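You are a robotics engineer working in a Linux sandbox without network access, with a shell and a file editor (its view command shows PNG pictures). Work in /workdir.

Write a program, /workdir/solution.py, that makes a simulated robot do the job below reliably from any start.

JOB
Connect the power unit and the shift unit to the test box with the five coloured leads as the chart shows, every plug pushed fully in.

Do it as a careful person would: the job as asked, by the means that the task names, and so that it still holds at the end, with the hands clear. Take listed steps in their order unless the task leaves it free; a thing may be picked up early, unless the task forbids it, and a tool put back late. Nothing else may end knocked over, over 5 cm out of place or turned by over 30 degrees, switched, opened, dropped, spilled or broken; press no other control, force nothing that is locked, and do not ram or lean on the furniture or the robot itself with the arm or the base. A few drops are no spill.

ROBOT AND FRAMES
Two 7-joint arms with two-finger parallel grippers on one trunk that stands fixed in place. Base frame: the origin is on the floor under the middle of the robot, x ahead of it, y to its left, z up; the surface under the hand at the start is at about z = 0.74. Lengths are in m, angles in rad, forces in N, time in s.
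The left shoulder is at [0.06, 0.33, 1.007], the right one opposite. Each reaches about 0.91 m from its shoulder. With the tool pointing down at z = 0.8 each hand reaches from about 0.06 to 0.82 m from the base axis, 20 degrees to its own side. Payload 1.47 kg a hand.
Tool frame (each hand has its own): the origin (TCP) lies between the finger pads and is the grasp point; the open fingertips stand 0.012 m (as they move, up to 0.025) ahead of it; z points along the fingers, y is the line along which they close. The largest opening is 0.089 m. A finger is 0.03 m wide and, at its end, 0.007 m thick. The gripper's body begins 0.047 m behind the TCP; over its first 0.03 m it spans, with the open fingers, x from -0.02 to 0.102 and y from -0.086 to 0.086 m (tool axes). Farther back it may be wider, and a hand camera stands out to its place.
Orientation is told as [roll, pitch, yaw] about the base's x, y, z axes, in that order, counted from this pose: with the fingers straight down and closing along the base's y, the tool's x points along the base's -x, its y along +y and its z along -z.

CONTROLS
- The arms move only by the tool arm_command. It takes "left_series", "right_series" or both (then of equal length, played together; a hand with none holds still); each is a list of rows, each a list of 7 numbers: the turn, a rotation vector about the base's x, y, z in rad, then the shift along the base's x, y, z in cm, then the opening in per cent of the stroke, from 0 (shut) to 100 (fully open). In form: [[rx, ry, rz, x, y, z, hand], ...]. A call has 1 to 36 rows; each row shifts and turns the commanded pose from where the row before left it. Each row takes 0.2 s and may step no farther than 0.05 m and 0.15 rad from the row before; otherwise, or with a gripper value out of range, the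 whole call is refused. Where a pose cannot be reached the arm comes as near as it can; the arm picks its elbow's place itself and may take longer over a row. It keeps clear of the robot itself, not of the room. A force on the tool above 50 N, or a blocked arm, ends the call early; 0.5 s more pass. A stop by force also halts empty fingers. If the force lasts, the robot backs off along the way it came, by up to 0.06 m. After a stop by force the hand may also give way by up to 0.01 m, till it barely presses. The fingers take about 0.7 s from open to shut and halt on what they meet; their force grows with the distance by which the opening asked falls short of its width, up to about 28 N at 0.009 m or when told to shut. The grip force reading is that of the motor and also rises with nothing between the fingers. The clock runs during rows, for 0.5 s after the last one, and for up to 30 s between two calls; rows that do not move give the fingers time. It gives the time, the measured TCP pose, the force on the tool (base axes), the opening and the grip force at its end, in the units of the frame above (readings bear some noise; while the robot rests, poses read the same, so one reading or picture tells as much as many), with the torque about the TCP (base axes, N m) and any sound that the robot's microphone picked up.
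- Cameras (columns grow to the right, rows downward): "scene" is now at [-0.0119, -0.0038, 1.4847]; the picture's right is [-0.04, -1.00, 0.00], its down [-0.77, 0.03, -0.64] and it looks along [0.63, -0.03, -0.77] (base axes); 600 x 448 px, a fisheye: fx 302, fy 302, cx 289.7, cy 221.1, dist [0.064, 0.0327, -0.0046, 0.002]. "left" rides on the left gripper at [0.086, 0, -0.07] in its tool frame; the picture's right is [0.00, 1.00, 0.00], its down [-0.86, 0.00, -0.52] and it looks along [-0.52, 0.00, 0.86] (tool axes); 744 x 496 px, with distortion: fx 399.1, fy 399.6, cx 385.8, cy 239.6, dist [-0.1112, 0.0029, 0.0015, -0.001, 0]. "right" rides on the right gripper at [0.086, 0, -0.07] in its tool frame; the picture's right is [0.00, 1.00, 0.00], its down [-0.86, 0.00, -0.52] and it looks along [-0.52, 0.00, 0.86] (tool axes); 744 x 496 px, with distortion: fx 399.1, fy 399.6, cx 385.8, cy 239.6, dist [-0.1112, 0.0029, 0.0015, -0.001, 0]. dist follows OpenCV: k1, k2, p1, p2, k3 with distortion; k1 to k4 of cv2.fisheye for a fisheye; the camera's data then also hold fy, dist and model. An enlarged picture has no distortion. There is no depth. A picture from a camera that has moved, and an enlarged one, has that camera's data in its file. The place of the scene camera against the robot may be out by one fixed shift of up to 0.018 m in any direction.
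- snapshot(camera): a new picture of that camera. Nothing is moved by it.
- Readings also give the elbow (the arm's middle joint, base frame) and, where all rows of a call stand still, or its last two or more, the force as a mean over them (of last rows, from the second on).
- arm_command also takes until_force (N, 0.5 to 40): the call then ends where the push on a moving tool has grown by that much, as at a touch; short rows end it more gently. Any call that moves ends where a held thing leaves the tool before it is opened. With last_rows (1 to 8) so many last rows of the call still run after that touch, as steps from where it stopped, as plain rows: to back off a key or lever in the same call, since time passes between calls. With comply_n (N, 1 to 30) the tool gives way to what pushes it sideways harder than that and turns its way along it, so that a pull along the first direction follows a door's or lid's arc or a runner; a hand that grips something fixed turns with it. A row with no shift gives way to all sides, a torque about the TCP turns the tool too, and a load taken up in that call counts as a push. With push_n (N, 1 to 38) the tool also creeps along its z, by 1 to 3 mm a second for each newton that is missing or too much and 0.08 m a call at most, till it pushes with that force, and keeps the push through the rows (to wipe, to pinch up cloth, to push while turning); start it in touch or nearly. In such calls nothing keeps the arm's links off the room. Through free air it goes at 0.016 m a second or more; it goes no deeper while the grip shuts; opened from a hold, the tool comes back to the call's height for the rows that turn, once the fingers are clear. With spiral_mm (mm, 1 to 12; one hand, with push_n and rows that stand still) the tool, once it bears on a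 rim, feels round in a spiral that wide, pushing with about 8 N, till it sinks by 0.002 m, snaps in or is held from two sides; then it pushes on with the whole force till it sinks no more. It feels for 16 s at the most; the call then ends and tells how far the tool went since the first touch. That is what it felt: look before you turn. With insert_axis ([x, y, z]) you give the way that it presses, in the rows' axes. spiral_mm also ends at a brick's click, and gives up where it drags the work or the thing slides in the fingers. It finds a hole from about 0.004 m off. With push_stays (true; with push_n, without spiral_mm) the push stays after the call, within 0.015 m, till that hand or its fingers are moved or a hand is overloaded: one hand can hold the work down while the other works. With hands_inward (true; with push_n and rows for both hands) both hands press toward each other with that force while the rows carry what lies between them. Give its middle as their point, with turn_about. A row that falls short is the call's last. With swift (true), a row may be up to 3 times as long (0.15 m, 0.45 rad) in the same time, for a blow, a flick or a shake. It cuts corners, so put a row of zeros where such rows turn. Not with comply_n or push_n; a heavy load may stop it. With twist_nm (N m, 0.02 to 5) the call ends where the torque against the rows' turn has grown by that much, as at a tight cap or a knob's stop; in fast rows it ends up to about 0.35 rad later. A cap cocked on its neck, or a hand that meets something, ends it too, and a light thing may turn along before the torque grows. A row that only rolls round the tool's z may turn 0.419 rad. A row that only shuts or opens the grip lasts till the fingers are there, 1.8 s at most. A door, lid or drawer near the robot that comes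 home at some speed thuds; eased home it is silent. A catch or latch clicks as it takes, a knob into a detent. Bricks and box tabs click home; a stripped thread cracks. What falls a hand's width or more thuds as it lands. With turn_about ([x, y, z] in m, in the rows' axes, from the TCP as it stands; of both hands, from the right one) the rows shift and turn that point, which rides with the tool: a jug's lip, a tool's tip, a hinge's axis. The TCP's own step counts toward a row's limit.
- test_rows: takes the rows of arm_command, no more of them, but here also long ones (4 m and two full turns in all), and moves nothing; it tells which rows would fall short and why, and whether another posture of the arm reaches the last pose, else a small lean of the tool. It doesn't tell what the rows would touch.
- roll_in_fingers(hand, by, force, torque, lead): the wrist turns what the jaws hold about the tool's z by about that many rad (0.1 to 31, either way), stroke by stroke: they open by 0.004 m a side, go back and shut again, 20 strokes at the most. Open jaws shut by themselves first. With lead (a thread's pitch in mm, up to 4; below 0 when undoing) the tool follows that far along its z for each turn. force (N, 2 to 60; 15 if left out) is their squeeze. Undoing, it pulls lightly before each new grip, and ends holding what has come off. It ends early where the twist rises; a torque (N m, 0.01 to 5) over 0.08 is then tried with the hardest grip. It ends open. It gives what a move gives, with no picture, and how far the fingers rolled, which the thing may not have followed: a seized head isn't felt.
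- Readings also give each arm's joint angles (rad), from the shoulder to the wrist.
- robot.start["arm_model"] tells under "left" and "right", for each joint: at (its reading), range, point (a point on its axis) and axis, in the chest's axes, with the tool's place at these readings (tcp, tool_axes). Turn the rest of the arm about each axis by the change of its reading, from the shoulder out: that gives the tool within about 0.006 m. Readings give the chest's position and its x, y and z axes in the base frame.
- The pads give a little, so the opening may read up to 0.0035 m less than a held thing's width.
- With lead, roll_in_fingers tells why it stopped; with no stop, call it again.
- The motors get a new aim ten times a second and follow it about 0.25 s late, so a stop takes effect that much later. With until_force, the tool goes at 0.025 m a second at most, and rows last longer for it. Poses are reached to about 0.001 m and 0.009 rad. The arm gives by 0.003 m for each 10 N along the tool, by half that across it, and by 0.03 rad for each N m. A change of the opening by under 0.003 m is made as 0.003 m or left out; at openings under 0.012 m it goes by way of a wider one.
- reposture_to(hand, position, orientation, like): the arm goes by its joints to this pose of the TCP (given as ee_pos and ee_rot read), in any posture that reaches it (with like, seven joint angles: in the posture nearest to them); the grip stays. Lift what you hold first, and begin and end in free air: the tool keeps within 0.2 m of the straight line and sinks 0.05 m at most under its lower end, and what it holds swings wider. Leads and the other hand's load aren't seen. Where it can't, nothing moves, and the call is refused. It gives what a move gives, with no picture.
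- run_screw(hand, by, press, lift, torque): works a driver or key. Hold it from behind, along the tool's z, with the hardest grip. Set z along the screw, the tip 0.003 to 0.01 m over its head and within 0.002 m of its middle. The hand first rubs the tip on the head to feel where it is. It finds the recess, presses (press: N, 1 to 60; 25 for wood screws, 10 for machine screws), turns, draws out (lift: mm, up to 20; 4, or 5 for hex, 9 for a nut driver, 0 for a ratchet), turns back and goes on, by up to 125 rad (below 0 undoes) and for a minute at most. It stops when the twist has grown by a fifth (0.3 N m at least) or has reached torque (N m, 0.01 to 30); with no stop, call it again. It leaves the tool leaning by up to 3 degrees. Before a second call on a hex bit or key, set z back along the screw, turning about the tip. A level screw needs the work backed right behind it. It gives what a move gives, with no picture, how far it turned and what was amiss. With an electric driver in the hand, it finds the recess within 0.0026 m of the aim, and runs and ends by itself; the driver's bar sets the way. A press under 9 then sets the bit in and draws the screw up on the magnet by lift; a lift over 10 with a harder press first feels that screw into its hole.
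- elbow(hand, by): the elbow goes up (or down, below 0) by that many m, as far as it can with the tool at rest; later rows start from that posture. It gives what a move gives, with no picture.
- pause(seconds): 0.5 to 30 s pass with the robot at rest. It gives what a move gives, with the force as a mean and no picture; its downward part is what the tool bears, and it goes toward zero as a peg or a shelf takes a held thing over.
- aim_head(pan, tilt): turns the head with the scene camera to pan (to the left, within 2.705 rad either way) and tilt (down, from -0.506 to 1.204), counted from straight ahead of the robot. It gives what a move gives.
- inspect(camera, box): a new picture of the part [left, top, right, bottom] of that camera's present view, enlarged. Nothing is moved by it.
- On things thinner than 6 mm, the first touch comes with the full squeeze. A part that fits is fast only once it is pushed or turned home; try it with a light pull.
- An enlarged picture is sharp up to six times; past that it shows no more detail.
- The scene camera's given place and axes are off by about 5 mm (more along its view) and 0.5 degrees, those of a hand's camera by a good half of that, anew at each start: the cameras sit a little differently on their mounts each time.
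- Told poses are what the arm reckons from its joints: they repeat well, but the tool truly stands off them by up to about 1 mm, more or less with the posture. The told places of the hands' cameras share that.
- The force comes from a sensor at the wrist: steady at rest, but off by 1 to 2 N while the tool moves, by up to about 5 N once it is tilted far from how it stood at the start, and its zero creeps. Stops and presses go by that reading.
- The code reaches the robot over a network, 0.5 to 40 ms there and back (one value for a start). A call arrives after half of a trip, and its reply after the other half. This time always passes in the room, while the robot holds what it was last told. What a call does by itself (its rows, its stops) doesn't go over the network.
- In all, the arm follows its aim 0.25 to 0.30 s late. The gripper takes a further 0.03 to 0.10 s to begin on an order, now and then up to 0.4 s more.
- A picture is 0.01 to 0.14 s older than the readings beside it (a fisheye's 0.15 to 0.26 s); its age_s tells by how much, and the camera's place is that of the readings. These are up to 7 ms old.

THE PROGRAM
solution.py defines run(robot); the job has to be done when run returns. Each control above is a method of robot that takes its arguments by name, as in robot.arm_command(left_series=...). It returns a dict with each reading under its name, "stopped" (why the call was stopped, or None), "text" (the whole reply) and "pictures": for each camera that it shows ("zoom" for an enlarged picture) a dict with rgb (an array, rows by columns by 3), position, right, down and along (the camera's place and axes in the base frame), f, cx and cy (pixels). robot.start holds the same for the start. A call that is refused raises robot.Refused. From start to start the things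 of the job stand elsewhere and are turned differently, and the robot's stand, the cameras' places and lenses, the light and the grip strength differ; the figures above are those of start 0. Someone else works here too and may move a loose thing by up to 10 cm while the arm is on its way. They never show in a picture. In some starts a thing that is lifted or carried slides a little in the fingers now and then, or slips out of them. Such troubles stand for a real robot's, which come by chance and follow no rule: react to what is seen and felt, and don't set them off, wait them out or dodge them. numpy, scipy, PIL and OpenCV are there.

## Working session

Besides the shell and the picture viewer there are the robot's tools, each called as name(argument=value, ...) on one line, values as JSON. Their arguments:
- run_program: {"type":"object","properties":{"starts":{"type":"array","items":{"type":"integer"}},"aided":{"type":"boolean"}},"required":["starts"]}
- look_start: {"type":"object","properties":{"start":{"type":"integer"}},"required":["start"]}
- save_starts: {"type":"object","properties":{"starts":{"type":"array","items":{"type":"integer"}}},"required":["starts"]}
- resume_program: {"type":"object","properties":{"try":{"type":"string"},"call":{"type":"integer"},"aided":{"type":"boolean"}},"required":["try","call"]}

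Start 0 reads:
time: 0.0
left_ee_pos: [0.43, 0.1706, 1.0687]
left_ee_rot: [0.0, 0.0, 0.0]
left_force: [0.0, 0.0, 0.0]
left_moment: [0.0, 0.0, 0.0]
left_grip_width: 0.0888
left_grip_force: 0.1
left_joint angles: [0.688, -0.267, -0.243, 2.018, -0.065, 1.384, -2.677]
left_elbow: [0.046, 0.3579, 1.303]
right_ee_pos: [0.4209, -0.1935, 1.0131]
right_ee_rot: [0.0, 0.0, 0.0]
right_force: [0.0, 0.0, 0.0]
right_moment: [0.0, 0.0, 0.0]
right_grip_width: 0.0888
right_grip_force: 0.1
right_joint angles: [1.408, -0.52, -0.867, 2.204, -0.403, 1.312, -2.421]
right_elbow: [0.081, -0.4509, 1.278]
chest position: [-0.0, -0.0001, 1.007]
chest axes: [[1.0, 0.0004, 0.0], [-0.0004, 1.0, 0.0], [0.0, 0.0, 1.0]]
head pan, tilt: [-0.042, 0.883]
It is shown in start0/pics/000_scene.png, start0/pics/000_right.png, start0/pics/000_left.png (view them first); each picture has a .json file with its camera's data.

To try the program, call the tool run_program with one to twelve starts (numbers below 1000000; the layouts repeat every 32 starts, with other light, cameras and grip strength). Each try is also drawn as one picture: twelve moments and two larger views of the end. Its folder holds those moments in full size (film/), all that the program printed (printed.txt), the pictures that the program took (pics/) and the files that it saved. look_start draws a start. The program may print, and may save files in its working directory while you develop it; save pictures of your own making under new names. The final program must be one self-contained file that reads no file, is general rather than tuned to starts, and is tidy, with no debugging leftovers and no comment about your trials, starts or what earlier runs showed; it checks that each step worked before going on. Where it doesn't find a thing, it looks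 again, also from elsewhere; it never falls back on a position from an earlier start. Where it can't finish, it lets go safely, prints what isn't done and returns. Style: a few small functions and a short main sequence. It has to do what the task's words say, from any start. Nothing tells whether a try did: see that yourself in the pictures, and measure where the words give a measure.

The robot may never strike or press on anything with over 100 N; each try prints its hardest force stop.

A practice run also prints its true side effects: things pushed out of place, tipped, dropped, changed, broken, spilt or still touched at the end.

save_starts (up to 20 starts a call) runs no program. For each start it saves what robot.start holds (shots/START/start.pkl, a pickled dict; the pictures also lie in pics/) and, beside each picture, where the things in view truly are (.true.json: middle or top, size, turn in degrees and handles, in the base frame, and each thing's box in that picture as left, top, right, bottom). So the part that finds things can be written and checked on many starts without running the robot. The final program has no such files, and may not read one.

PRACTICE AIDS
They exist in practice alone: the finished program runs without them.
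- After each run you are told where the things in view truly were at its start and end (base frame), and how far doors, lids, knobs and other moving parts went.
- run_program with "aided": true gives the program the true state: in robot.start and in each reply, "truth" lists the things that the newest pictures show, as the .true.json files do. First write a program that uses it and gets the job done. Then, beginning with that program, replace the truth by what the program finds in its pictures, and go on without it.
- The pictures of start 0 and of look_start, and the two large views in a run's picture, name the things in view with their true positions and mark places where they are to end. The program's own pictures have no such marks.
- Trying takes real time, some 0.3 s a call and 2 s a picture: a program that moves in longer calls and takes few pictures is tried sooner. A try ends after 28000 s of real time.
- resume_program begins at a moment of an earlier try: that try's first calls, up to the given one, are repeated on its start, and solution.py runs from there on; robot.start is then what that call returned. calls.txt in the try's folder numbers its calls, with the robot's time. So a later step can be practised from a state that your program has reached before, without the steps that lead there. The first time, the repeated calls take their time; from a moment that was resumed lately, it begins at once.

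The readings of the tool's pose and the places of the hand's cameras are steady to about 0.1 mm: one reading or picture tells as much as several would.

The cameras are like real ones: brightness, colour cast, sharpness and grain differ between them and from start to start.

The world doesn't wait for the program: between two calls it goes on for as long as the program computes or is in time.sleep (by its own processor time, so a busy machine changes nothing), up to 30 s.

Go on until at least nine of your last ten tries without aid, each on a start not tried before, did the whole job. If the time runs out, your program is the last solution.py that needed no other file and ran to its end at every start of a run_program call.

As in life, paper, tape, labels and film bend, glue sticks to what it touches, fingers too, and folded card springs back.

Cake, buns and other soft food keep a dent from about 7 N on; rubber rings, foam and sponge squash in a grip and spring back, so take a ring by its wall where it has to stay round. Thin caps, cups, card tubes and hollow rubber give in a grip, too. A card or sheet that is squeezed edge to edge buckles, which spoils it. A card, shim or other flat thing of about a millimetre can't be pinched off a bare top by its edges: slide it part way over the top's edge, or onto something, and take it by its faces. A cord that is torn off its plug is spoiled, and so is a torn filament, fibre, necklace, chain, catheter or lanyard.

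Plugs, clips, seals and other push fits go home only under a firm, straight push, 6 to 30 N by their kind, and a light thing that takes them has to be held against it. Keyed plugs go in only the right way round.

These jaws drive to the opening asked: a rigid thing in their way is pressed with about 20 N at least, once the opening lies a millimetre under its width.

```bash
cd /workdir; ls -laR . | head -50; nproc; free -g; python3 --version; python3 -c "import cv2, scipy, numpy; print(cv2.__version__, scipy.__version__, numpy.__version__)"
```

```text
.:
total 16
drwxr-xr-x  4 agent agent 4096 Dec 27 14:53 .
drwxr-xr-x 22 root  root  4096 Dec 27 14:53 ..
drwxr-xr-x  2 agent agent 4096 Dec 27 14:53 pics
drwxr-xr-x  3 agent agent 4096 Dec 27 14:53 start0

./pics:
total 8
drwxr-xr-x 2 agent agent 4096 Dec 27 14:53 .
drwxr-xr-x 4 agent agent 4096 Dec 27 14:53 ..

./start0:
total 12
drwxr-xr-x 3 agent agent 4096 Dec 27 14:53 .
drwxr-xr-x 4 agent agent 4096 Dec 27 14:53 ..
drwxr-xr-x 2 agent agent 4096 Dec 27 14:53 pics

./start0/pics:
total 1380
drwxr-xr-x 2 agent agent   4096 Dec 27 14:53 .
drwxr-xr-x 3 agent agent   4096 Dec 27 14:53 ..
-rw-r--r-- 1 agent agent    268 Jan  1  1970 000_left.json
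-rw-r--r-- 1 agent agent 461057 Jan  1  1970 000_left.png
-rw-r--r-- 1 agent agent    270 Jan  1  1970 000_right.json
-rw-r--r-- 1 agent agent 492265 Jan  1  1970 000_right.png
-rw-r--r-- 1 agent agent    274 Jan  1  1970 000_scene.json
-rw-r--r-- 1 agent agent 433836 Jan  1  1970 000_scene.png
2
               total        used        free      shared  buff/cache   available
Mem:               3           0           3           0           0           3
Swap:              0           0           0
Python 3.13.15
4.12.0 1.16.1 2.3.5
```

View /workdir/start0/pics/000_scene.png

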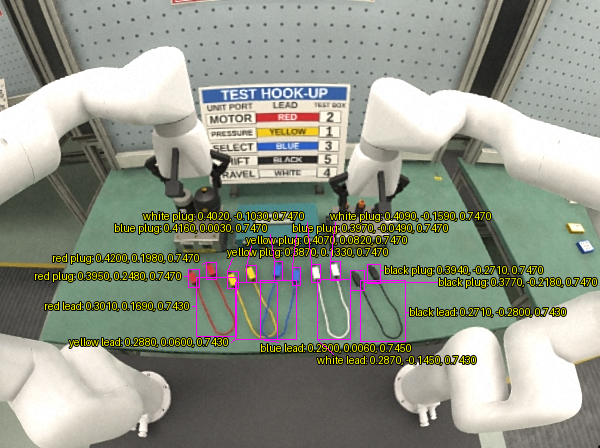

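View /workdir/start0/pics/000_right.png

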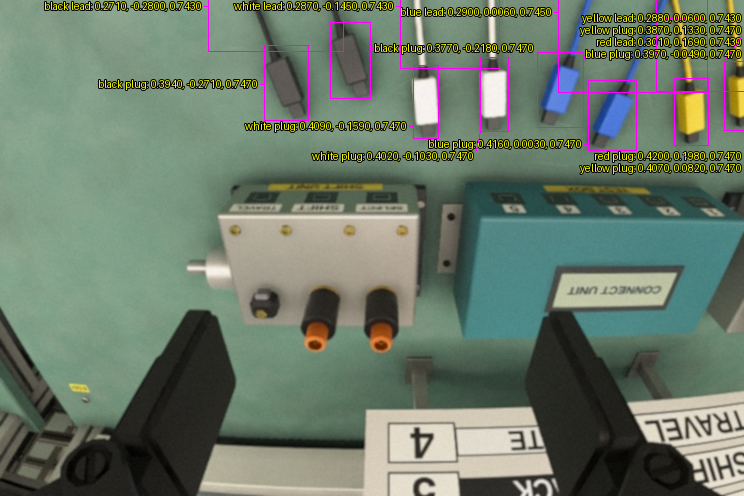

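View /workdir/start0/pics/000_left.png

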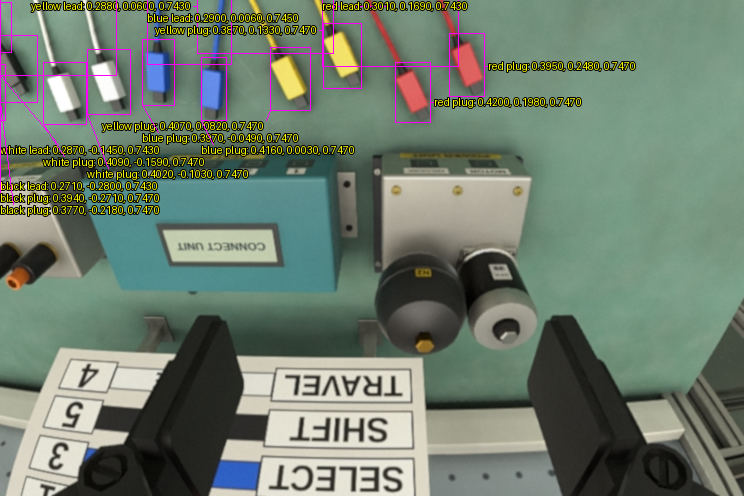

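save_starts(starts=[0,1,2,3,4,5,6,7,8,9,10,11,12,13,14,15])

```text
shots/0: start.pkl, pics/000_scene.true.json, pics/000_right.true.json, pics/000_left.true.json
shots/1: start.pkl, pics/000_scene.true.json, pics/000_right.true.json, pics/000_left.true.json
shots/2: start.pkl, pics/000_scene.true.json, pics/000_right.true.json, pics/000_left.true.json
shots/3: start.pkl, pics/000_scene.true.json, pics/000_right.true.json, pics/000_left.true.json
shots/4: start.pkl, pics/000_scene.true.json, pics/000_right.true.json, pics/000_left.true.json
shots/5: start.pkl, pics/000_scene.true.json, pics/000_right.true.json, pics/000_left.true.json
shots/6: start.pkl, pics/000_scene.true.json, pics/000_right.true.json, pics/000_left.true.json
shots/7: start.pkl, pics/000_scene.true.json, pics/000_right.true.json, pics/000_left.true.json
shots/8: start.pkl, pics/000_scene.true.json, pics/000_right.true.json, pics/000_left.true.json
shots/9: start.pkl, pics/000_scene.true.json, pics/000_right.true.json, pics/000_left.true.json
shots/10: start.pkl, pics/000_scene.true.json, pics/000_right.true.json, pics/000_left.true.json
shots/11: start.pkl, pics/000_scene.true.json, pics/000_right.true.json, pics/000_left.true.json
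shots/12: start.pkl, pics/000_scene.true.json, pics/000_right.true.json, pics/000_left.true.json
shots/13: start.pkl, pics/000_scene.true.json, pics/000_right.true.json, pics/000_left.true.json
shots/14: start.pkl, pics/000_scene.true.json, pics/000_right.true.json, pics/000_left.true.json
shots/15: start.pkl, pics/000_scene.true.json, pics/000_right.true.json, pics/000_left.true.json
```

```bash
cd /workdir; cat start0/pics/*.json; ls -R shots | head -40
```

```text
{"position": [0.3436, 0.1704, 1.1381], "right": [-0.0007, 1.0, 0.0013], "down": [0.855, -0.0, 0.5186], "along": [0.5186, 0.0015, -0.855], "f": 399.1, "cx": 385.8, "cy": 239.6, "fy": 399.6, "dist": [-0.1112, 0.0029, 0.0015, -0.001, 0], "model": "radial", "age_s": 0.14}{"position": [0.3356, -0.1944, 1.0832], "right": [-0.0009, 1.0, 0.0014], "down": [0.8549, 0.0, 0.5186], "along": [0.5186, 0.0017, -0.8549], "f": 399.1, "cx": 385.8, "cy": 239.6, "fy": 399.6, "dist": [-0.1112, 0.0029, 0.0015, -0.001, 0], "model": "radial", "age_s": 0.12}{"position": [-0.0119, -0.0038, 1.4847], "right": [-0.0415, -0.9991, 0.0], "down": [-0.7716, 0.032, -0.6353], "along": [0.6348, -0.0264, -0.7722], "f": 302.0, "cx": 289.7, "cy": 221.1, "fy": 302.0, "dist": [0.064, 0.0327, -0.0046, 0.002], "model": "fisheye", "age_s": 0.225}shots:
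0
1
10
11
12
13
14
15
2
3
4
5
6
7
8
9

shots/0:
pics
start.pkl

shots/0/pics:
000_left.json
000_left.png
000_left.true.json
000_right.json
000_right.png
000_right.true.json
000_scene.json
000_scene.png
000_scene.true.json

shots/1:
pics
start.pkl

shots/1/pics:
000_left.json
000_left.png
```

save_starts(starts=[16,17,18,19])

```text
shots/16: start.pkl, pics/000_scene.true.json, pics/000_right.true.json, pics/000_left.true.json
shots/17: start.pkl, pics/000_scene.true.json, pics/000_right.true.json, pics/000_left.true.json
shots/18: start.pkl, pics/000_scene.true.json, pics/000_right.true.json, pics/000_left.true.json
shots/19: start.pkl, pics/000_scene.true.json, pics/000_right.true.json, pics/000_left.true.json
```

```bash
cd /workdir; cat shots/0/pics/000_scene.true.json; echo; cat shots/0/pics/000_left.true.json | head -c 1500; echo; python3 -c "
import pickle, numpy as np
s=pickle.load(open('shots/0/start.pkl','rb'))
for k,v in s.items():
    if k=='pictures':
        for c,p in v.items():
            print(c,{a:(b.shape if hasattr(b,'shape') and b.ndim>1 else b) for a,b in p.items()})
    else: print(k,':',v)
"
```

```text
{"time_s": 0.0, "things": [{"name": "red lead", "centre": [0.301, 0.169, 0.743], "corners": [[0.228, 0.156, 0.742], [0.249, 0.121, 0.742], [0.392, 0.184, 0.747], [0.366, 0.234, 0.747]], "top_z": 0.747, "box": [196, 277, 236, 336]}, {"name": "red plug", "centre": [0.395, 0.248, 0.747], "size": [0.018, 0.014, 0.048], "yaw": -63.0, "tilt": 90, "foot_top_z": [0.74, 0.754], "box": [188, 269, 199, 287]}, {"name": "red plug", "centre": [0.42, 0.198, 0.747], "size": [0.018, 0.014, 0.048], "yaw": -63.0, "tilt": 90, "foot_top_z": [0.74, 0.754], "box": [206, 262, 216, 279]}, {"name": "yellow lead", "centre": [0.288, 0.06, 0.743], "corners": [[0.221, 0.055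, 0.742], [0.236, 0.012, 0.742], [0.378, 0.07, 0.747], [0.358, 0.12, 0.747]], "top_z": 0.747, "box": [235, 282, 277, 339]}, {"name": "yellow plug", "centre": [0.387, 0.133, 0.747], "size": [0.018, 0.014, 0.048], "yaw": -66.0, "tilt": 90, "foot_top_z": [0.74, 0.754], "box": [227, 271, 238, 288]}, {"name": "yellow plug", "centre": [0.407, 0.082, 0.747], "size": [0.018, 0.014, 0.048], "yaw": -68.0, "tilt": 90, "foot_top_z": [0.74, 0.754], "box": [246, 265, 256, 282]}, {"name": "blue lead", "centre": [0.29, 0.006, 0.745], "corners": [[0.22, 0.002, 0.743], [0.365, -0.043, 0.747], [0.385, 0.01, 0.747], [0.225, 0.043, 0.747]], "top_z": 0.748, "box": [260, 280, 296, 339]}, {"name": "blue plug", "centre": [0.397, -0.049, 0.747], "size": [0.018, 0.014, 0.048], "yaw": -101.0, "tilt": 90, "foot_top_z": [0.74, 0.754], "box": [292, 267, 300, 285]}, {"name": "blue plug", "centre": [0.416, 0.003, 0.747], "size": [0.018, 0.014, 0.048], "yaw": -104.0, "tilt": 90, "foot_top_z": [0.74, 0.754], "box": [274, 261, 282, 280]}, {"name": "white lead", "centre": [0.287, -0.145, 0.743], "corners": [[0.218, -0.128, 0.742], [0.223, -0.171, 0.742], [0.378, -0.162, 0.747], [0.371, -0.107, 0.747]], "top_z": 0.747, "box": [317, 279, 350, 339]}, {"name": "white plug", "centre": [0.409, -0.159, 0.747], "size": [0.018, 0.014, 0.048], "yaw": -83.0, "tilt": 90, "foot_top_z": [0.74, 0.754], "box": [330, 261, 340, 280]}, {"name": "white plug", "centre": [0.402, -0.103, 0.747], "size": [0.018, 0.014, 0.048], "yaw": -83.0, "tilt": 90, "foot_top_z": [0.74, 0.754], "box": [311, 264, 320, 282]}, {"name": "black lead", "centre": [0.271, -0.28, 0.743], "corners": [[0.197, -0.281, 0.742], [0.213, -0.318, 0.742], [0.363, -0.281, 0.747], [0.346, -0.228, 0.747]], "top_z": 0.747, "box": [360, 280, 405, 341]}, {"name": "black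 plug", "centre": [0.394, -0.271, 0.747], "size": [0.018, 0.014, 0.048], "yaw": -73.0, "tilt": 90, "foot_top_z": [0.74, 0.754], "box": [367, 264, 380, 283]}, {"name": "black plug", "centre": [0.377, -0.218, 0.747], "size": [0.018, 0.014, 0.048], "yaw": -73.0, "tilt": 90, "foot_top_z": [0.74, 0.754], "box": [350, 270, 364, 290]}]}
{"time_s": 0.0, "things": [{"name": "red lead", "centre": [0.301, 0.169, 0.743], "corners": [[0.228, 0.156, 0.742], [0.249, 0.121, 0.742], [0.392, 0.184, 0.747], [0.366, 0.234, 0.747]], "top_z": 0.747, "box": [322, -75, 458, 66]}, {"name": "red plug", "centre": [0.395, 0.248, 0.747], "size": [0.018, 0.014, 0.048], "yaw": -63.0, "tilt": 90, "foot_top_z": [0.74, 0.754], "box": [449, 33, 484, 96]}, {"name": "red plug", "centre": [0.42, 0.198, 0.747], "size": [0.018, 0.014, 0.048], "yaw": -63.0, "tilt": 90, "foot_top_z": [0.74, 0.754], "box": [395, 62, 430, 122]}, {"name": "yellow lead", "centre": [0.288, 0.06, 0.743], "corners": [[0.221, 0.055, 0.742], [0.236, 0.012, 0.742], [0.378, 0.07, 0.747], [0.358, 0.12, 0.747]], "top_z": 0.747, "box": [197, -75, 333, 53]}, {"name": "yellow plug", "centre": [0.387, 0.133, 0.747], "size": [0.018, 0.014, 0.048], "yaw": -66.0, "tilt": 90, "foot_top_z": [0.74, 0.754], "box": [323, 23, 361, 88]}, {"name": "yellow plug", "centre": [0.407, 0.082, 0.747], "size": [0.018, 0.014, 0.048], "yaw": -68.0, "tilt": 90, "foot_top_z": [0.74, 0.754], "box": [270, 47, 310, 110]}, {"name": "blue lead", "centre": [0.29, 0.006, 0.745], "corners": [[0.22, 0.002, 0.743], [0.365, -0.043, 0.747], [0.385, 0.01, 0.747], [0.225, 0.043, 0.747]], "top_z": 0.748, "box": [147, -69, 231, 64]}, {"name": "blue plug", "centre": [0.397, -0.049, 0.747], "size": [0.018, 0.014, 0.048], "yaw": -101.0, "tilt": 90, "foot_top_z": [0.74, 0.754], "box": [142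, 39, 174, 105]}, {"name": "b
stopped : None
text : time: 0.0
left_ee_pos: [0.43, 0.1706, 1.0687]
left_ee_rot: [0.0, 0.0, 0.0]
left_force: [0.0, 0.0, 0.0]
left_moment: [0.0, 0.0, 0.0]
left_grip_width: 0.0888
left_grip_force: 0.1
left_joint angles: [0.688, -0.267, -0.243, 2.018, -0.065, 1.384, -2.677]
left_elbow: [0.046, 0.3579, 1.303]
right_ee_pos: [0.4209, -0.1935, 1.0131]
right_ee_rot: [0.0, 0.0, 0.0]
right_force: [0.0, 0.0, 0.0]
right_moment: [0.0, 0.0, 0.0]
right_grip_width: 0.0888
right_grip_force: 0.1
right_joint angles: [1.408, -0.52, -0.867, 2.204, -0.403, 1.312, -2.421]
right_elbow: [0.081, -0.4509, 1.278]
chest position: [-0.0, -0.0001, 1.007]
chest axes: [[1.0, 0.0004, 0.0], [-0.0004, 1.0, 0.0], [0.0, 0.0, 1.0]]
head pan, tilt: [-0.042, 0.883]
time : 0.0
left_ee_pos : [0.43, 0.1706, 1.0687]
left_ee_rot : [0.0, 0.0, 0.0]
left_force : [0.0, 0.0, 0.0]
left_moment : [0.0, 0.0, 0.0]
left_grip_width : 0.0888
left_grip_force : 0.1
left_joint angles : [0.688, -0.267, -0.243, 2.018, -0.065, 1.384, -2.677]
left_elbow : [0.046, 0.3579, 1.303]
right_ee_pos : [0.4209, -0.1935, 1.0131]
right_ee_rot : [0.0, 0.0, 0.0]
right_force : [0.0, 0.0, 0.0]
right_moment : [0.0, 0.0, 0.0]
right_grip_width : 0.0888
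right_grip_force : 0.1
right_joint angles : [1.408, -0.52, -0.867, 2.204, -0.403, 1.312, -2.421]
right_elbow : [0.081, -0.4509, 1.278]
chest position : [-0.0, -0.0001, 1.007]
chest axes : [[1.0, 0.0004, 0.0], [-0.0004, 1.0, 0.0], [0.0, 0.0, 1.0]]
head pan, tilt : [-0.042, 0.883]
scene {'position': array([-0.0119, -0.0038,  1.4847]), 'right': array([-0.0415, -0.9991,  0.    ]), 'down': array([-0.7716,  0.032 , -0.6353]), 'along': array([ 0.6348, -0.0264, -0.7722]), 'f': 302.0, 'cx': 289.7, 'cy': 221.1, 'fy': 302.0, 'dist': array([ 0.064 ,  0.0327, -0.0046,  0.002 ]), 'model': 'fisheye', 'age_s': 0.225, 'rgb': (448, 600, 3)}
right {'position': array([ 0.3356, -0.1944,  1.0832]), 'right': array([-9.0e-04,  1.0e+00,  1.4e-03]), 'down': array([0.8549, 0.    , 0.5186]), 'along': array([ 0.5186,  0.0017, -0.8549]), 'f': 399.1, 'cx': 385.8, 'cy': 239.6, 'fy': 399.6, 'dist': array([-0.1112,  0.0029,  0.0015, -0.001 ,  0.    ]), 'model': 'radial', 'age_s': 0.12, 'rgb': (496, 744, 3)}
left {'position': array([0.3436, 0.1704, 1.1381]), 'right': array([-7.0e-04,  1.0e+00,  1.3e-03]), 'down': array([ 0.855 , -0.    ,  0.5186]), 'along': array([ 0.5186,  0.0015, -0.855 ]), 'f': 399.1, 'cx': 385.8, 'cy': 239.6, 'fy': 399.6, 'dist': array([-0.1112,  0.0029,  0.0015, -0.001 ,  0.    ]), 'model': 'radial', 'age_s': 0.14, 'rgb': (496, 744, 3)}
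arm_model : {'left': {'at': [0.68749, -0.26686, -0.2426, 2.01743, -0.06475, 1.38335, -2.67664], 'range': [[-3.05433, 3.05433], [-2.02458, 2.05949], [-3.05433, 3.05433], [-0.05236, 3.15905], [-3.05433, 3.05433], [-1.65806, 3.10669], [-3.05433, 3.05433]], 'point': [[0.06, 0.33, 0.0], [0.06, 0.33, 0.0], [0.0003, 0.379, 0.2826], [0.0463, 0.3576, 0.2961], [0.3621, 0.2047, 0.3084], [0.3621, 0.2047, 0.3084], [0.4301, 0.1706, 0.2115]], 'axis': [[0.0, 0.0, -1.0], [0.6345, 0.7729, 0.0], [0.2038, -0.1673, -0.9646], [0.4369, 0.8973, -0.0633], [-0.8782, 0.4407, 0.1857], [0.4486, 0.8938, 0.0003], [-0.0006, 0.0, 1.0]], 'slides': [False, False, False, False, False, False, False], 'tcp': [0.4302, 0.1706, 0.0617], 'tool_axes': [[-1.0, 0.0002, -0.0006], [0.0002, 1.0, 0.0], [0.0006, 0.0, -1.0]]}, 'right': {'at': [1.409, -0.52046, -0.8676, 2.20418, -0.40352, 1.31319, -2.42112], 'range': [[-3.05433, 3.05433], [-2.02458, 2.05949], [-3.05433, 3.05433], [-0.05236, 3.15905], [-3.05433, 3.05433], [-1.65806, 3.10669], [-3.05433, 3.05433]], 'point': [[0.06, -0.33, 0.0], [0.06, -0.33, 0.0], [0.0365, -0.4738, 0.2542], [0.0808, -0.4512, 0.2711], [0.3635, -0.2437, 0.253], [0.3635, -0.2437, 0.253], [0.4207, -0.1935, 0.156]], 'axis': [[0.0, 0.0, 1.0], [-0.987, 0.161, 0.0], [-0.0801, -0.4908, 0.8676], [-0.5317, 0.7572, 0.3794], [0.7271, 0.6378, -0.2542], [-0.6595, 0.7517, -0.0004], [0.0007, 0.0002, -1.0]], 'slides': [False, False, False, False, False, False, False], 'tcp': [0.4208, -0.1935, 0.0062], 'tool_axes': [[-1.0, 0.0003, -0.0007], [0.0003, 1.0, 0.0002], [0.0007, 0.0002, -1.0]]}}
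```

```bash
cd /workdir; mkdir -p view; cat > tools.py <<'EOF'
import cv2, numpy as np, glob, json
def montage(files, cols, out, scale=1.0, crop=None):
    ims=[]
    for f in files:
        im=cv2.imread(f) if isinstance(f,str) else f
        if crop: im=im[crop[1]:crop[3],crop[0]:crop[2]]
        if scale!=1: im=cv2.resize(im,None,fx=scale,fy=scale,interpolation=cv2.INTER_AREA if scale<1 else cv2.INTER_CUBIC)
        ims.append(im)
    h=max(i.shape[0] for i in ims); w=max(i.shape[1] for i in ims)
    rows=(len(ims)+cols-1)//cols
    M=np.zeros((rows*h,cols*w,3),np.uint8)
    for k,i in enumerate(ims):
        if i.ndim==2: i=cv2.cvtColor(i,cv2.COLOR_GRAY2BGR)
        M[(k//cols)*h:(k//cols)*h+i.shape[0],(k%cols)*w:(k%cols)*w+i.shape[1]]=i
    cv2.imwrite(out,M)
EOF
python3 -c "
from tools import *
import pickle
ims=[pickle.load(open(f'shots/{i}/start.pkl','rb'))['pictures']['scene']['rgb'][:,:,::-1].copy() for i in range(20)]
montage(ims[:12],4,'view/a.png',1.3,(130,60,470,370))
"
```

```text
(no output)
```

View /workdir/view/a.png

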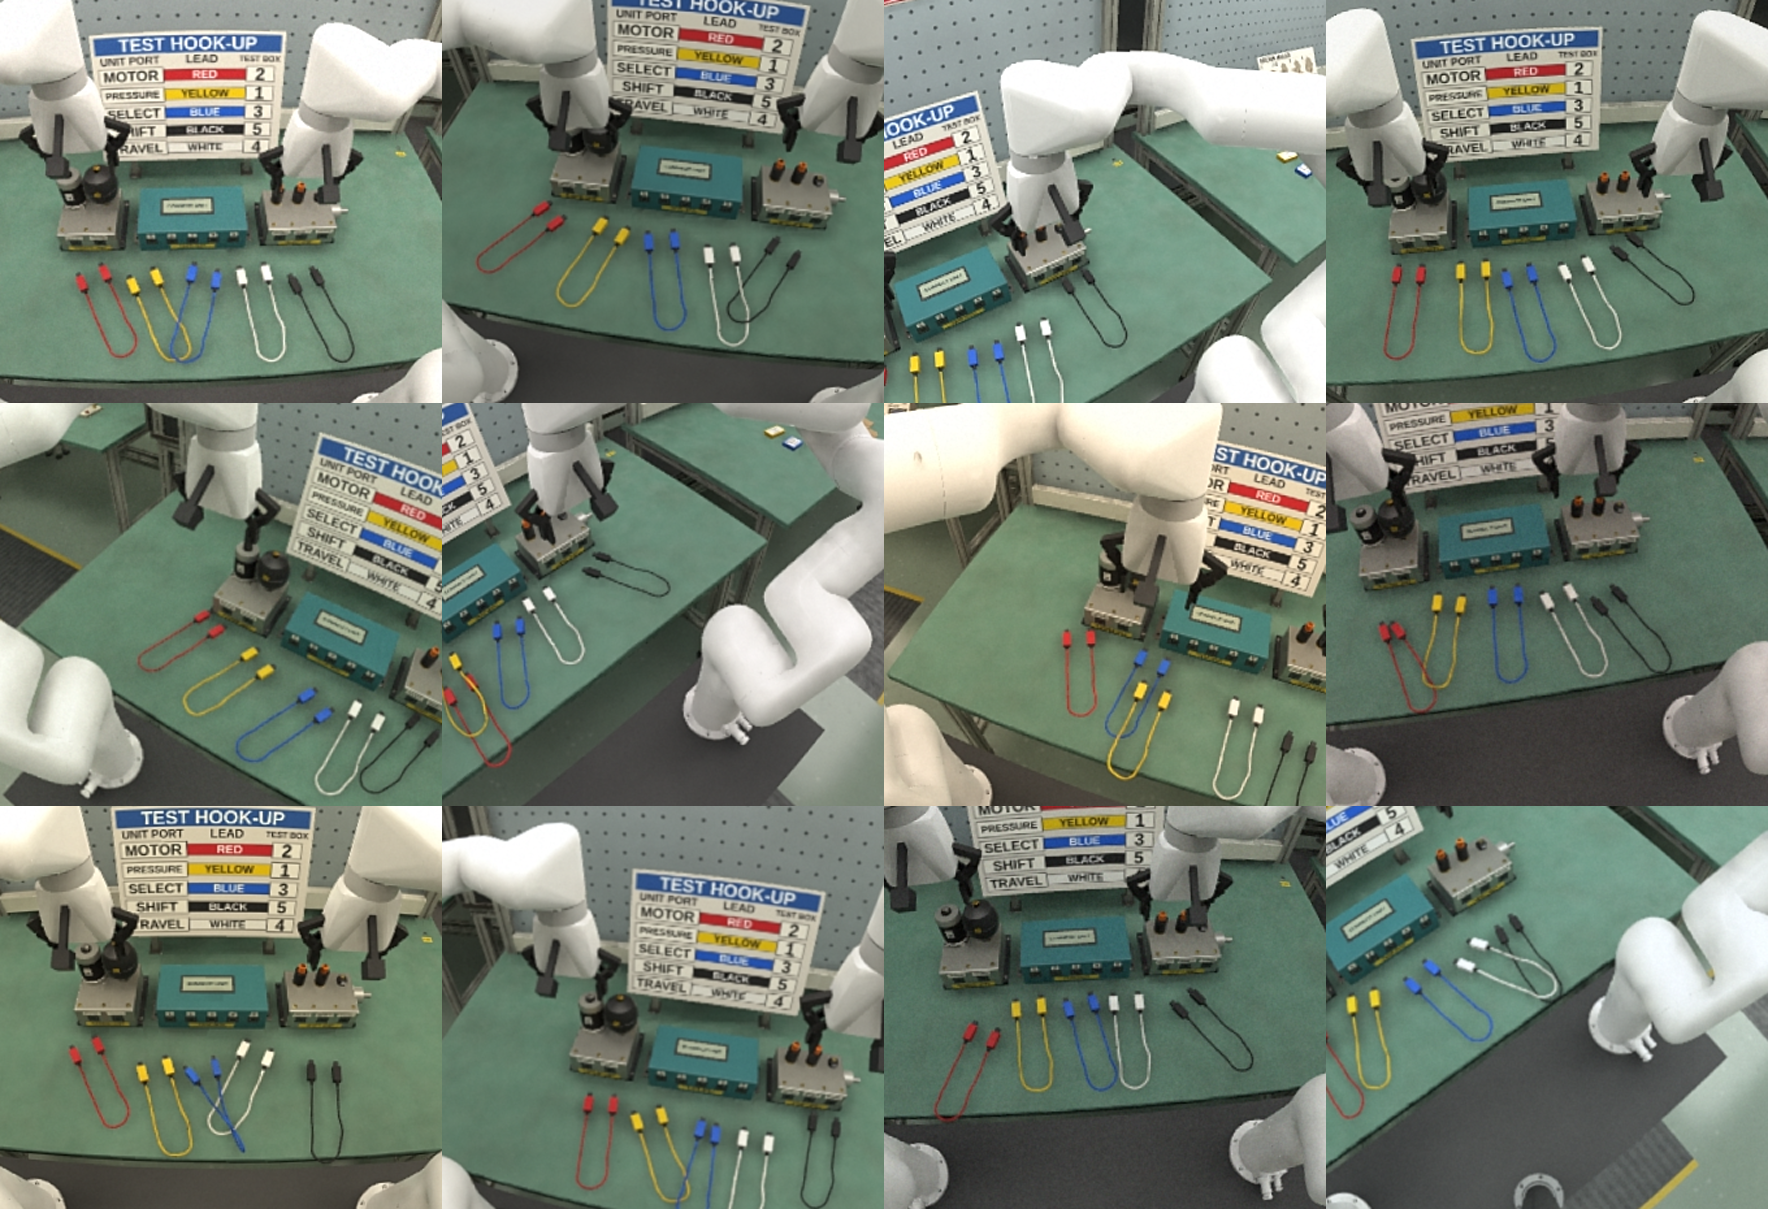

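```bash
cd /workdir; python3 -c "
from tools import *
import pickle
ims=[pickle.load(open(f'shots/{i}/start.pkl','rb'))['pictures']['scene']['rgb'][:,:,::-1].copy() for i in range(20)]
montage(ims[12:],4,'view/a.png',0.9,(40,30,560,420))
for i in range(20):
    s=pickle.load(open(f'shots/{i}/start.pkl','rb'))
    T={}
    for c in ('scene','left','right'):
        for t in json.load(open(f'shots/{i}/pics/000_{c}.true.json'))['things']:
            if 'plug' in t['name']: T[(t['name'],tuple(t['centre']))]=t
    print(i,s['left_ee_pos'],s['left_ee_rot'],s['right_ee_pos'],s['right_ee_rot'],s['head pan, tilt'] if 'head pan, tilt' in s else '', s['chest position'])
    print('    ',' '.join('%s(%.2f,%.2f,%.3f|%d,%d)'%(k[0][:3],*k[1],t['yaw']+90,t['tilt']) for k,t in T.items()))
"
```

```text
0 [0.43, 0.1706, 1.0687] [0.0, 0.0, 0.0] [0.4209, -0.1935, 1.0131] [0.0, 0.0, 0.0] [-0.042, 0.883] [-0.0, -0.0001, 1.007]
     red(0.40,0.25,0.747|27,90) red(0.42,0.20,0.747|27,90) yel(0.39,0.13,0.747|24,90) yel(0.41,0.08,0.747|22,90) blu(0.40,-0.05,0.747|-11,90) blu(0.42,0.00,0.747|-14,90) whi(0.41,-0.16,0.747|7,90) whi(0.40,-0.10,0.747|7,90) bla(0.39,-0.27,0.747|17,90) bla(0.38,-0.22,0.747|17,90)
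1 [0.4237, 0.1858, 1.0107] [0.0, 0.0, 0.002] [0.4201, -0.1946, 1.0613] [0.0, -0.002, 0.0] [0.152, 0.969] [-0.0001, 0.0002, 1.0068]
     red(0.44,0.32,0.747|-38,90) red(0.41,0.28,0.747|-38,90) yel(0.42,0.18,0.747|-19,90) yel(0.40,0.12,0.747|-19,90) blu(0.41,0.01,0.747|13,90) blu(0.39,0.07,0.747|13,90) whi(0.39,-0.12,0.748|12,87) whi(0.38,-0.06,0.747|10,90) bla(0.39,-0.25,0.747|-30,90) bla(0.42,-0.20,0.747|-32,90)
2 [0.3823, 0.0847, 1.0766] [0.0, 0.0, 0.0] [0.4049, -0.2244, 1.0446] [0.0, -0.002, -0.002] [-0.552, 0.744] [0.0003, 0.0, 1.0071]
     red(0.51,0.21,0.747|-22,90) red(0.48,0.16,0.747|-22,90) yel(0.48,0.09,0.747|-15,90) yel(0.47,0.03,0.747|-15,90) blu(0.42,-0.09,0.747|-15,90) blu(0.44,-0.03,0.747|-15,90) whi(0.42,-0.20,0.747|-16,90) whi(0.44,-0.15,0.747|-16,90) bla(0.50,-0.36,0.747|-1,90) bla(0.50,-0.30,0.747|-1,90)
3 [0.4382, 0.1493, 1.0517] [0.002, -0.002, 0.0] [0.4009, -0.2827, 1.0455] [0.0, 0.0, 0.0] [-0.115, 0.871] [0.0001, -0.0001, 1.0071]
     red(0.47,0.24,0.747|-5,90) red(0.47,0.19,0.747|-5,90) yel(0.47,0.10,0.747|-1,90) yel(0.47,0.04,0.747|-1,90) blu(0.45,-0.06,0.747|8,90) blu(0.44,-0.00,0.747|8,90) whi(0.45,-0.18,0.747|13,90) whi(0.44,-0.13,0.747|13,90) bla(0.51,-0.31,0.747|36,90) bla(0.47,-0.26,0.747|36,90)
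4 [0.3728, 0.2734, 1.1151] [0.003, 0.0, -0.003] [0.4398, -0.1453, 1.0571] [-0.002, -0.002, 0.0] [0.555, 0.89] [-0.0, 0.0, 1.0071]
     red(0.46,0.37,0.747|-20,90) red(0.44,0.31,0.747|-20,90) yel(0.42,0.22,0.747|-23,90) yel(0.40,0.17,0.747|-23,90) blu(0.37,0.01,0.747|-26,90) blu(0.39,0.06,0.747|-26,90) whi(0.41,-0.10,0.747|-4,90) whi(0.42,-0.04,0.747|-4,90) bla(0.44,-0.23,0.747|-21,90) bla(0.46,-0.17,0.747|-21,90)
5 [0.4608, 0.0477, 0.9849] [0.0, 0.0, 0.0] [0.3739, -0.2728, 1.0708] [0.0, 0.0, 0.0] [-0.745, 0.974] [0.0, -0.0, 1.0069]
     red(0.45,0.07,0.747|-3,90) red(0.45,0.02,0.747|-3,90) yel(0.52,0.08,0.747|-4,90) yel(0.52,0.02,0.747|-5,90) blu(0.50,-0.15,0.747|-28,90) blu(0.52,-0.10,0.747|-28,90) whi(0.53,-0.25,0.747|-7,90) whi(0.53,-0.19,0.747|-7,90) bla(0.53,-0.42,0.747|24,90) bla(0.51,-0.37,0.747|25,90)
6 [0.3833, 0.0776, 1.0812] [0.0, 0.0, 0.0] [0.3961, -0.2393, 1.0508] [0.0, 0.0, 0.0] [0.349, 0.869] [-0.0001, -0.0001, 1.0069]
     red(0.48,0.28,0.747|24,90) red(0.50,0.23,0.747|24,90) yel(0.41,0.08,0.747|-4,90) yel(0.40,0.02,0.747|-6,90) blu(0.48,0.04,0.747|-8,90) blu(0.49,0.10,0.747|-8,90) whi(0.43,-0.18,0.747|-2,90) whi(0.43,-0.13,0.747|-2,90) bla(0.37,-0.31,0.747|-10,90) bla(0.38,-0.25,0.747|-10,90)
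7 [0.3561, 0.1629, 1.1151] [0.002, 0.0, 0.0] [0.434, -0.1612, 1.0268] [-0.002, 0.0, 0.0] [-0.161, 1.08] [-0.0, 0.0001, 1.0071]
     red(0.37,0.26,0.747|18,90) red(0.37,0.23,0.747|31,89) yel(0.42,0.14,0.747|-9,90) yel(0.41,0.09,0.747|-16,90) blu(0.41,-0.04,0.747|-4,90) blu(0.41,0.02,0.747|-4,90) whi(0.40,-0.15,0.747|15,90) whi(0.39,-0.10,0.747|15,90) bla(0.38,-0.25,0.747|25,90) bla(0.35,-0.20,0.747|25,90)
8 [0.4207, 0.1924, 1.0472] [0.0, 0.0, 0.002] [0.4134, -0.2076, 1.0416] [0.0, -0.002, 0.0] [0.007, 0.958] [0.0, 0.0002, 1.0069]
     red(0.40,0.30,0.747|30,90) red(0.43,0.26,0.747|30,90) yel(0.36,0.15,0.747|18,90) yel(0.38,0.09,0.747|18,90) blu(0.38,-0.01,0.749|25,90) blu(0.36,0.04,0.750|-53,87) whi(0.40,-0.12,0.747|-22,90) whi(0.42,-0.07,0.747|-25,90) bla(0.36,-0.27,0.747|-5,90) bla(0.37,-0.21,0.747|-5,90)
9 [0.4489, 0.2451, 1.0497] [0.0, 0.0, 0.002] [0.3455, -0.1827, 1.1119] [-0.004, -0.003, 0.005] [0.197, 0.806] [-0.0, 0.0001, 1.0069]
     red(0.40,0.24,0.747|8,90) red(0.41,0.18,0.747|8,90) yel(0.38,0.13,0.747|28,90) yel(0.40,0.08,0.747|25,90) blu(0.38,-0.04,0.747|1,90) blu(0.39,-0.01,0.747|-6,90) whi(0.38,-0.16,0.747|-5,90) whi(0.38,-0.10,0.747|-5,90) bla(0.43,-0.32,0.747|-9,90) bla(0.44,-0.26,0.747|-9,90)
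10 [0.4144, 0.2053, 1.09] [-0.002, 0.0, 0.002] [0.4308, -0.1697, 1.0088] [0.0, 0.0, 0.0] [-0.079, 1.068] [-0.0001, 0.0, 1.007]
     red(0.36,0.23,0.747|-22,90) red(0.34,0.18,0.747|-22,90) yel(0.41,0.14,0.747|5,90) yel(0.42,0.08,0.747|5,90) blu(0.42,-0.03,0.747|12,90) blu(0.41,0.02,0.747|12,90) whi(0.41,-0.13,0.747|-1,90) whi(0.41,-0.08,0.747|-1,90) bla(0.42,-0.27,0.747|34,90) bla(0.39,-0.22,0.747|34,90)
11 [0.4401, 0.1425, 1.0131] [0.0, 0.0, 0.0] [0.3846, -0.2575, 1.1158] [0.0, -0.002, 0.0] [-0.656, 1.201] [0.0, -0.0001, 1.0069]
     red(0.42,0.23,0.747|6,90) red(0.43,0.18,0.747|1,90) yel(0.44,0.09,0.747|-22,90) yel(0.42,0.04,0.747|-22,90) blu(0.40,-0.10,0.747|11,90) blu(0.39,-0.04,0.747|11,90) whi(0.38,-0.21,0.748|30,87) whi(0.36,-0.16,0.747|28,90) bla(0.38,-0.30,0.747|-6,90) bla(0.37,-0.26,0.747|-12,90)
12 [0.3828, 0.2597, 1.1143] [0.0, 0.0, -0.002] [0.4419, -0.1386, 1.0461] [0.0, 0.0, 0.0] [0.017, 0.885] [0.0001, -0.0002, 1.0071]
     red(0.44,0.34,0.747|19,90) red(0.45,0.28,0.747|19,90) yel(0.45,0.18,0.747|23,90) yel(0.47,0.13,0.747|23,90) blu(0.43,0.02,0.747|-4,90) blu(0.43,0.08,0.747|-6,88) whi(0.46,-0.12,0.747|8,90) whi(0.46,-0.06,0.747|8,90) bla(0.48,-0.22,0.747|17,90) bla(0.47,-0.17,0.747|17,90)
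13 [0.4141, 0.2068, 1.0325] [0.0, 0.0, 0.0] [0.4067, -0.2201, 1.0509] [-0.005, -0.002, 0.005] [0.269, 1.117] [-0.0001, -0.0001, 1.0069]
     red(0.39,0.29,0.747|11,90) red(0.40,0.24,0.747|11,90) yel(0.38,0.14,0.747|-5,90) yel(0.37,0.08,0.747|-5,90) blu(0.42,-0.04,0.747|11,90) blu(0.41,0.02,0.747|11,90) whi(0.45,-0.17,0.747|18,90) whi(0.43,-0.12,0.747|15,90) bla(0.39,-0.23,0.747|7,90) bla(0.38,-0.17,0.747|8,90)
14 [0.4536, 0.0919, 1.0219] [0.0, 0.0, 0.002] [0.4206, -0.1937, 1.0836] [0.0, -0.002, 0.002] [0.037, 0.855] [0.0, -0.0, 1.007]
     red(0.47,0.23,0.747|8,90) red(0.48,0.17,0.747|8,90) yel(0.49,0.12,0.747|16,90) yel(0.50,0.06,0.747|9,90) blu(0.51,-0.07,0.747|9,90) blu(0.50,-0.01,0.747|5,90) whi(0.54,-0.19,0.747|12,90) whi(0.51,-0.14,0.747|11,90) bla(0.50,-0.31,0.747|-20,90) bla(0.52,-0.25,0.747|-21,88)
15 [0.3727, 0.1202, 1.1064] [0.002, 0.0, 0.002] [0.4222, -0.1906, 1.0274] [0.0, 0.0, 0.0] [0.202, 1.101] [0.0001, -0.0003, 1.0072]
     red(0.37,0.28,0.747|-23,90) red(0.34,0.23,0.747|-23,90) yel(0.40,0.14,0.747|3,90) yel(0.40,0.09,0.747|3,90) blu(0.41,-0.05,0.747|19,90) blu(0.39,0.00,0.747|19,90) whi(0.40,-0.15,0.747|31,90) whi(0.37,-0.11,0.747|30,90) bla(0.36,-0.28,0.747|-6,90) bla(0.36,-0.22,0.747|-6,88)
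16 [0.3863, 0.0635, 1.074] [0.0, 0.0, -0.002] [0.43, -0.3937, 1.0535] [0.0, 0.0, 0.0] [-0.164, 1.031] [-0.0, -0.0001, 1.0069]
     red(0.46,0.17,0.747|-19,90) red(0.44,0.12,0.747|-19,90) yel(0.41,0.05,0.747|0,90) yel(0.41,-0.01,0.747|0,90) blu(0.38,-0.15,0.747|-9,90) blu(0.38,-0.10,0.747|-9,90) whi(0.42,-0.25,0.747|-1,90) whi(0.42,-0.19,0.747|-1,90) bla(0.44,-0.39,0.747|35,90) bla(0.41,-0.34,0.747|35,90)
17 [0.3793, 0.0978, 1.1046] [0.0, 0.0, 0.002] [0.3407, -0.1935, 1.1155] [-0.002, 0.0, 0.0] [0.007, 1.063] [-0.0001, 0.0001, 1.007]
     red(0.48,0.23,0.747|18,90) red(0.50,0.18,0.747|18,90) yel(0.46,0.07,0.747|-1,90) yel(0.46,0.02,0.747|-1,90) blu(0.44,-0.08,0.748|5,88) blu(0.44,-0.02,0.747|4,90) whi(0.43,-0.20,0.747|-36,90) whi(0.47,-0.16,0.747|-38,90) bla(0.50,-0.33,0.747|-8,90) bla(0.50,-0.28,0.747|-8,90)
18 [0.4272, 0.3202, 1.0704] [0.0, 0.0, 0.0] [0.5296, -0.0723, 1.0378] [-0.002, 0.0, 0.002] [0.251, 1.023] [0.0001, 0.0001, 1.0071]
     red(0.43,0.39,0.747|4,90) red(0.44,0.34,0.747|4,90) yel(0.42,0.23,0.747|21,90) yel(0.41,0.17,0.747|29,88) blu(0.47,0.08,0.747|1,90) blu(0.46,0.13,0.747|-3,90) whi(0.43,-0.07,0.747|-37,90) whi(0.46,-0.02,0.747|-34,90) bla(0.46,-0.21,0.747|-11,90) bla(0.47,-0.16,0.747|-11,90)
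19 [0.4131, 0.2087, 1.0717] [0.0, 0.0, 0.0] [0.4251, -0.1835, 1.0174] [0.0, 0.0, 0.0] [0.264, 1.087] [0.0001, 0.0002, 1.0069]
     red(0.38,0.28,0.747|-22,90) red(0.36,0.23,0.747|-22,90) yel(0.45,0.22,0.747|-33,90) yel(0.42,0.18,0.747|-33,90) blu(0.43,0.01,0.747|32,90) blu(0.39,0.05,0.747|36,90) whi(0.40,-0.12,0.747|-11,90) whi(0.41,-0.06,0.748|-8,87) bla(0.34,-0.23,0.747|-32,90) bla(0.36,-0.18,0.747|-32,90)
```

View /workdir/view/a.png

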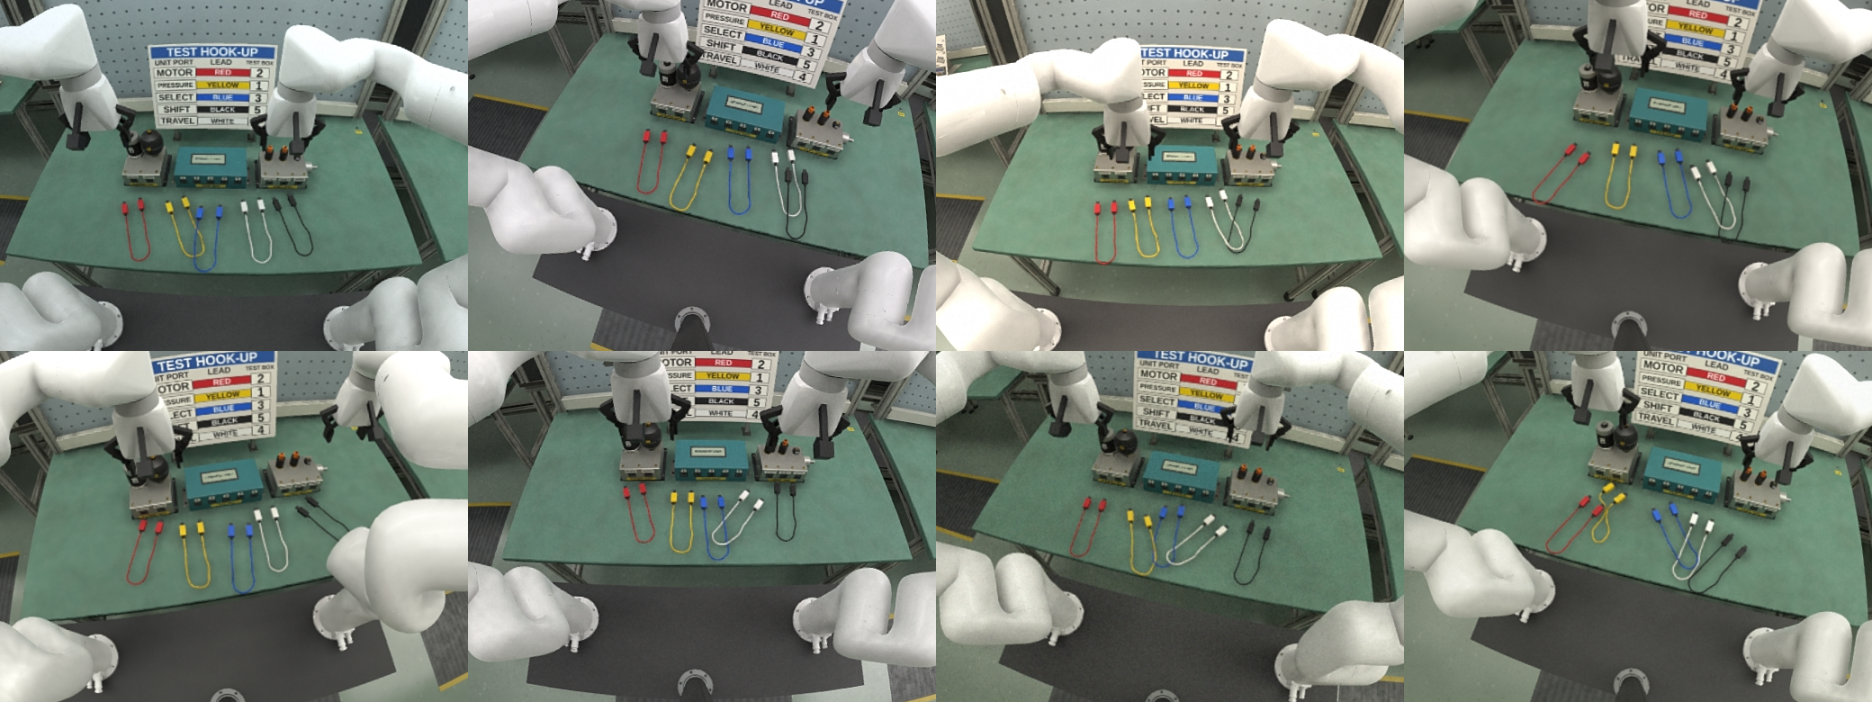

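```bash
cd /workdir; cat > lib0.py <<'EOF'
import numpy as np, cv2, pickle
from scipy.spatial.transform import Rotation as Rot
R0=np.diag([-1.,1,-1])
def rot(rpy): return Rot.from_euler('xyz',rpy).as_matrix()@R0
class Bot:
    def __init__(s,robot):
        s.r=robot; s.last=robot.start; s.open={'left':100,'right':100}
    def pose(s,h): return np.array(s.last[h+'_ee_pos']), rot(s.last[h+'_ee_rot'])
    def rows(s,h,p,R,op,n=None,step=0.04):
        p0,Ra=s.pose(h)
        d=np.array(p)-p0; w=Rot.from_matrix(R@Ra.T).as_rotvec()
        n=n or max(1,int(np.ceil(max(np.linalg.norm(d)/step,np.linalg.norm(w)/0.12))))
        return [[*map(float,w/n),*map(float,100*d/n),op]]*n
    def move(s,h,p,rpy=(0,0,0),op=None,n=None,**kw):
        if op is not None: s.open[h]=op
        s.last=s.r.arm_command(**{h+'_series':s.rows(h,p,rot(rpy),s.open[h],n)},**kw)
        s.show(h); return s.last
    def show(s,h):
        l=s.last
        print('t=%.1f'%l['time'],h,l[h+'_ee_pos'],l[h+'_ee_rot'],'F',l[h+'_force'],'M',l[h+'_moment'],'w',l[h+'_grip_width'],l[h+'_grip_force'],l['stopped'])
EOF
cat lib0.py > solution.py; cat >> solution.py <<'EOF'
def run(robot):
    b=Bot(robot)
    r=b.move('right',(0.38,-0.19,0.84),(0,-0.5,0))
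    print(r['text']); print(r.keys(), r['pictures'].keys())
    r=robot.snapshot(camera='right'); print(r['text']); print(r.keys())
    r=robot.inspect(camera='right',box=[250,100,550,300]); print(r['text']); print({k:(v if k!='rgb' else v.shape) for k,v in r['pictures']['zoom'].items()})
    b.move('left',(0.38,0.21,0.84),(0,-0.5,0))
    robot.inspect(camera='left',box=[250,100,550,300])
    b.move('left',(0.38,0.30,0.95),(0,-0.5,0))
    b.move('right',(0.38,0.0,0.84),(0,-0.5,0))
    robot.inspect(camera='right',box=[200,100,580,300])
    b.move('right',(0.42,-0.13,0.83),(0,0,0))
    robot.inspect(camera='right',box=[250,150,520,350])
    robot.inspect(camera='scene',box=[170,70,420,300])
    robot.inspect(camera='scene',box=[190,80,360,190])
EOF
```

```text
(no output)
```

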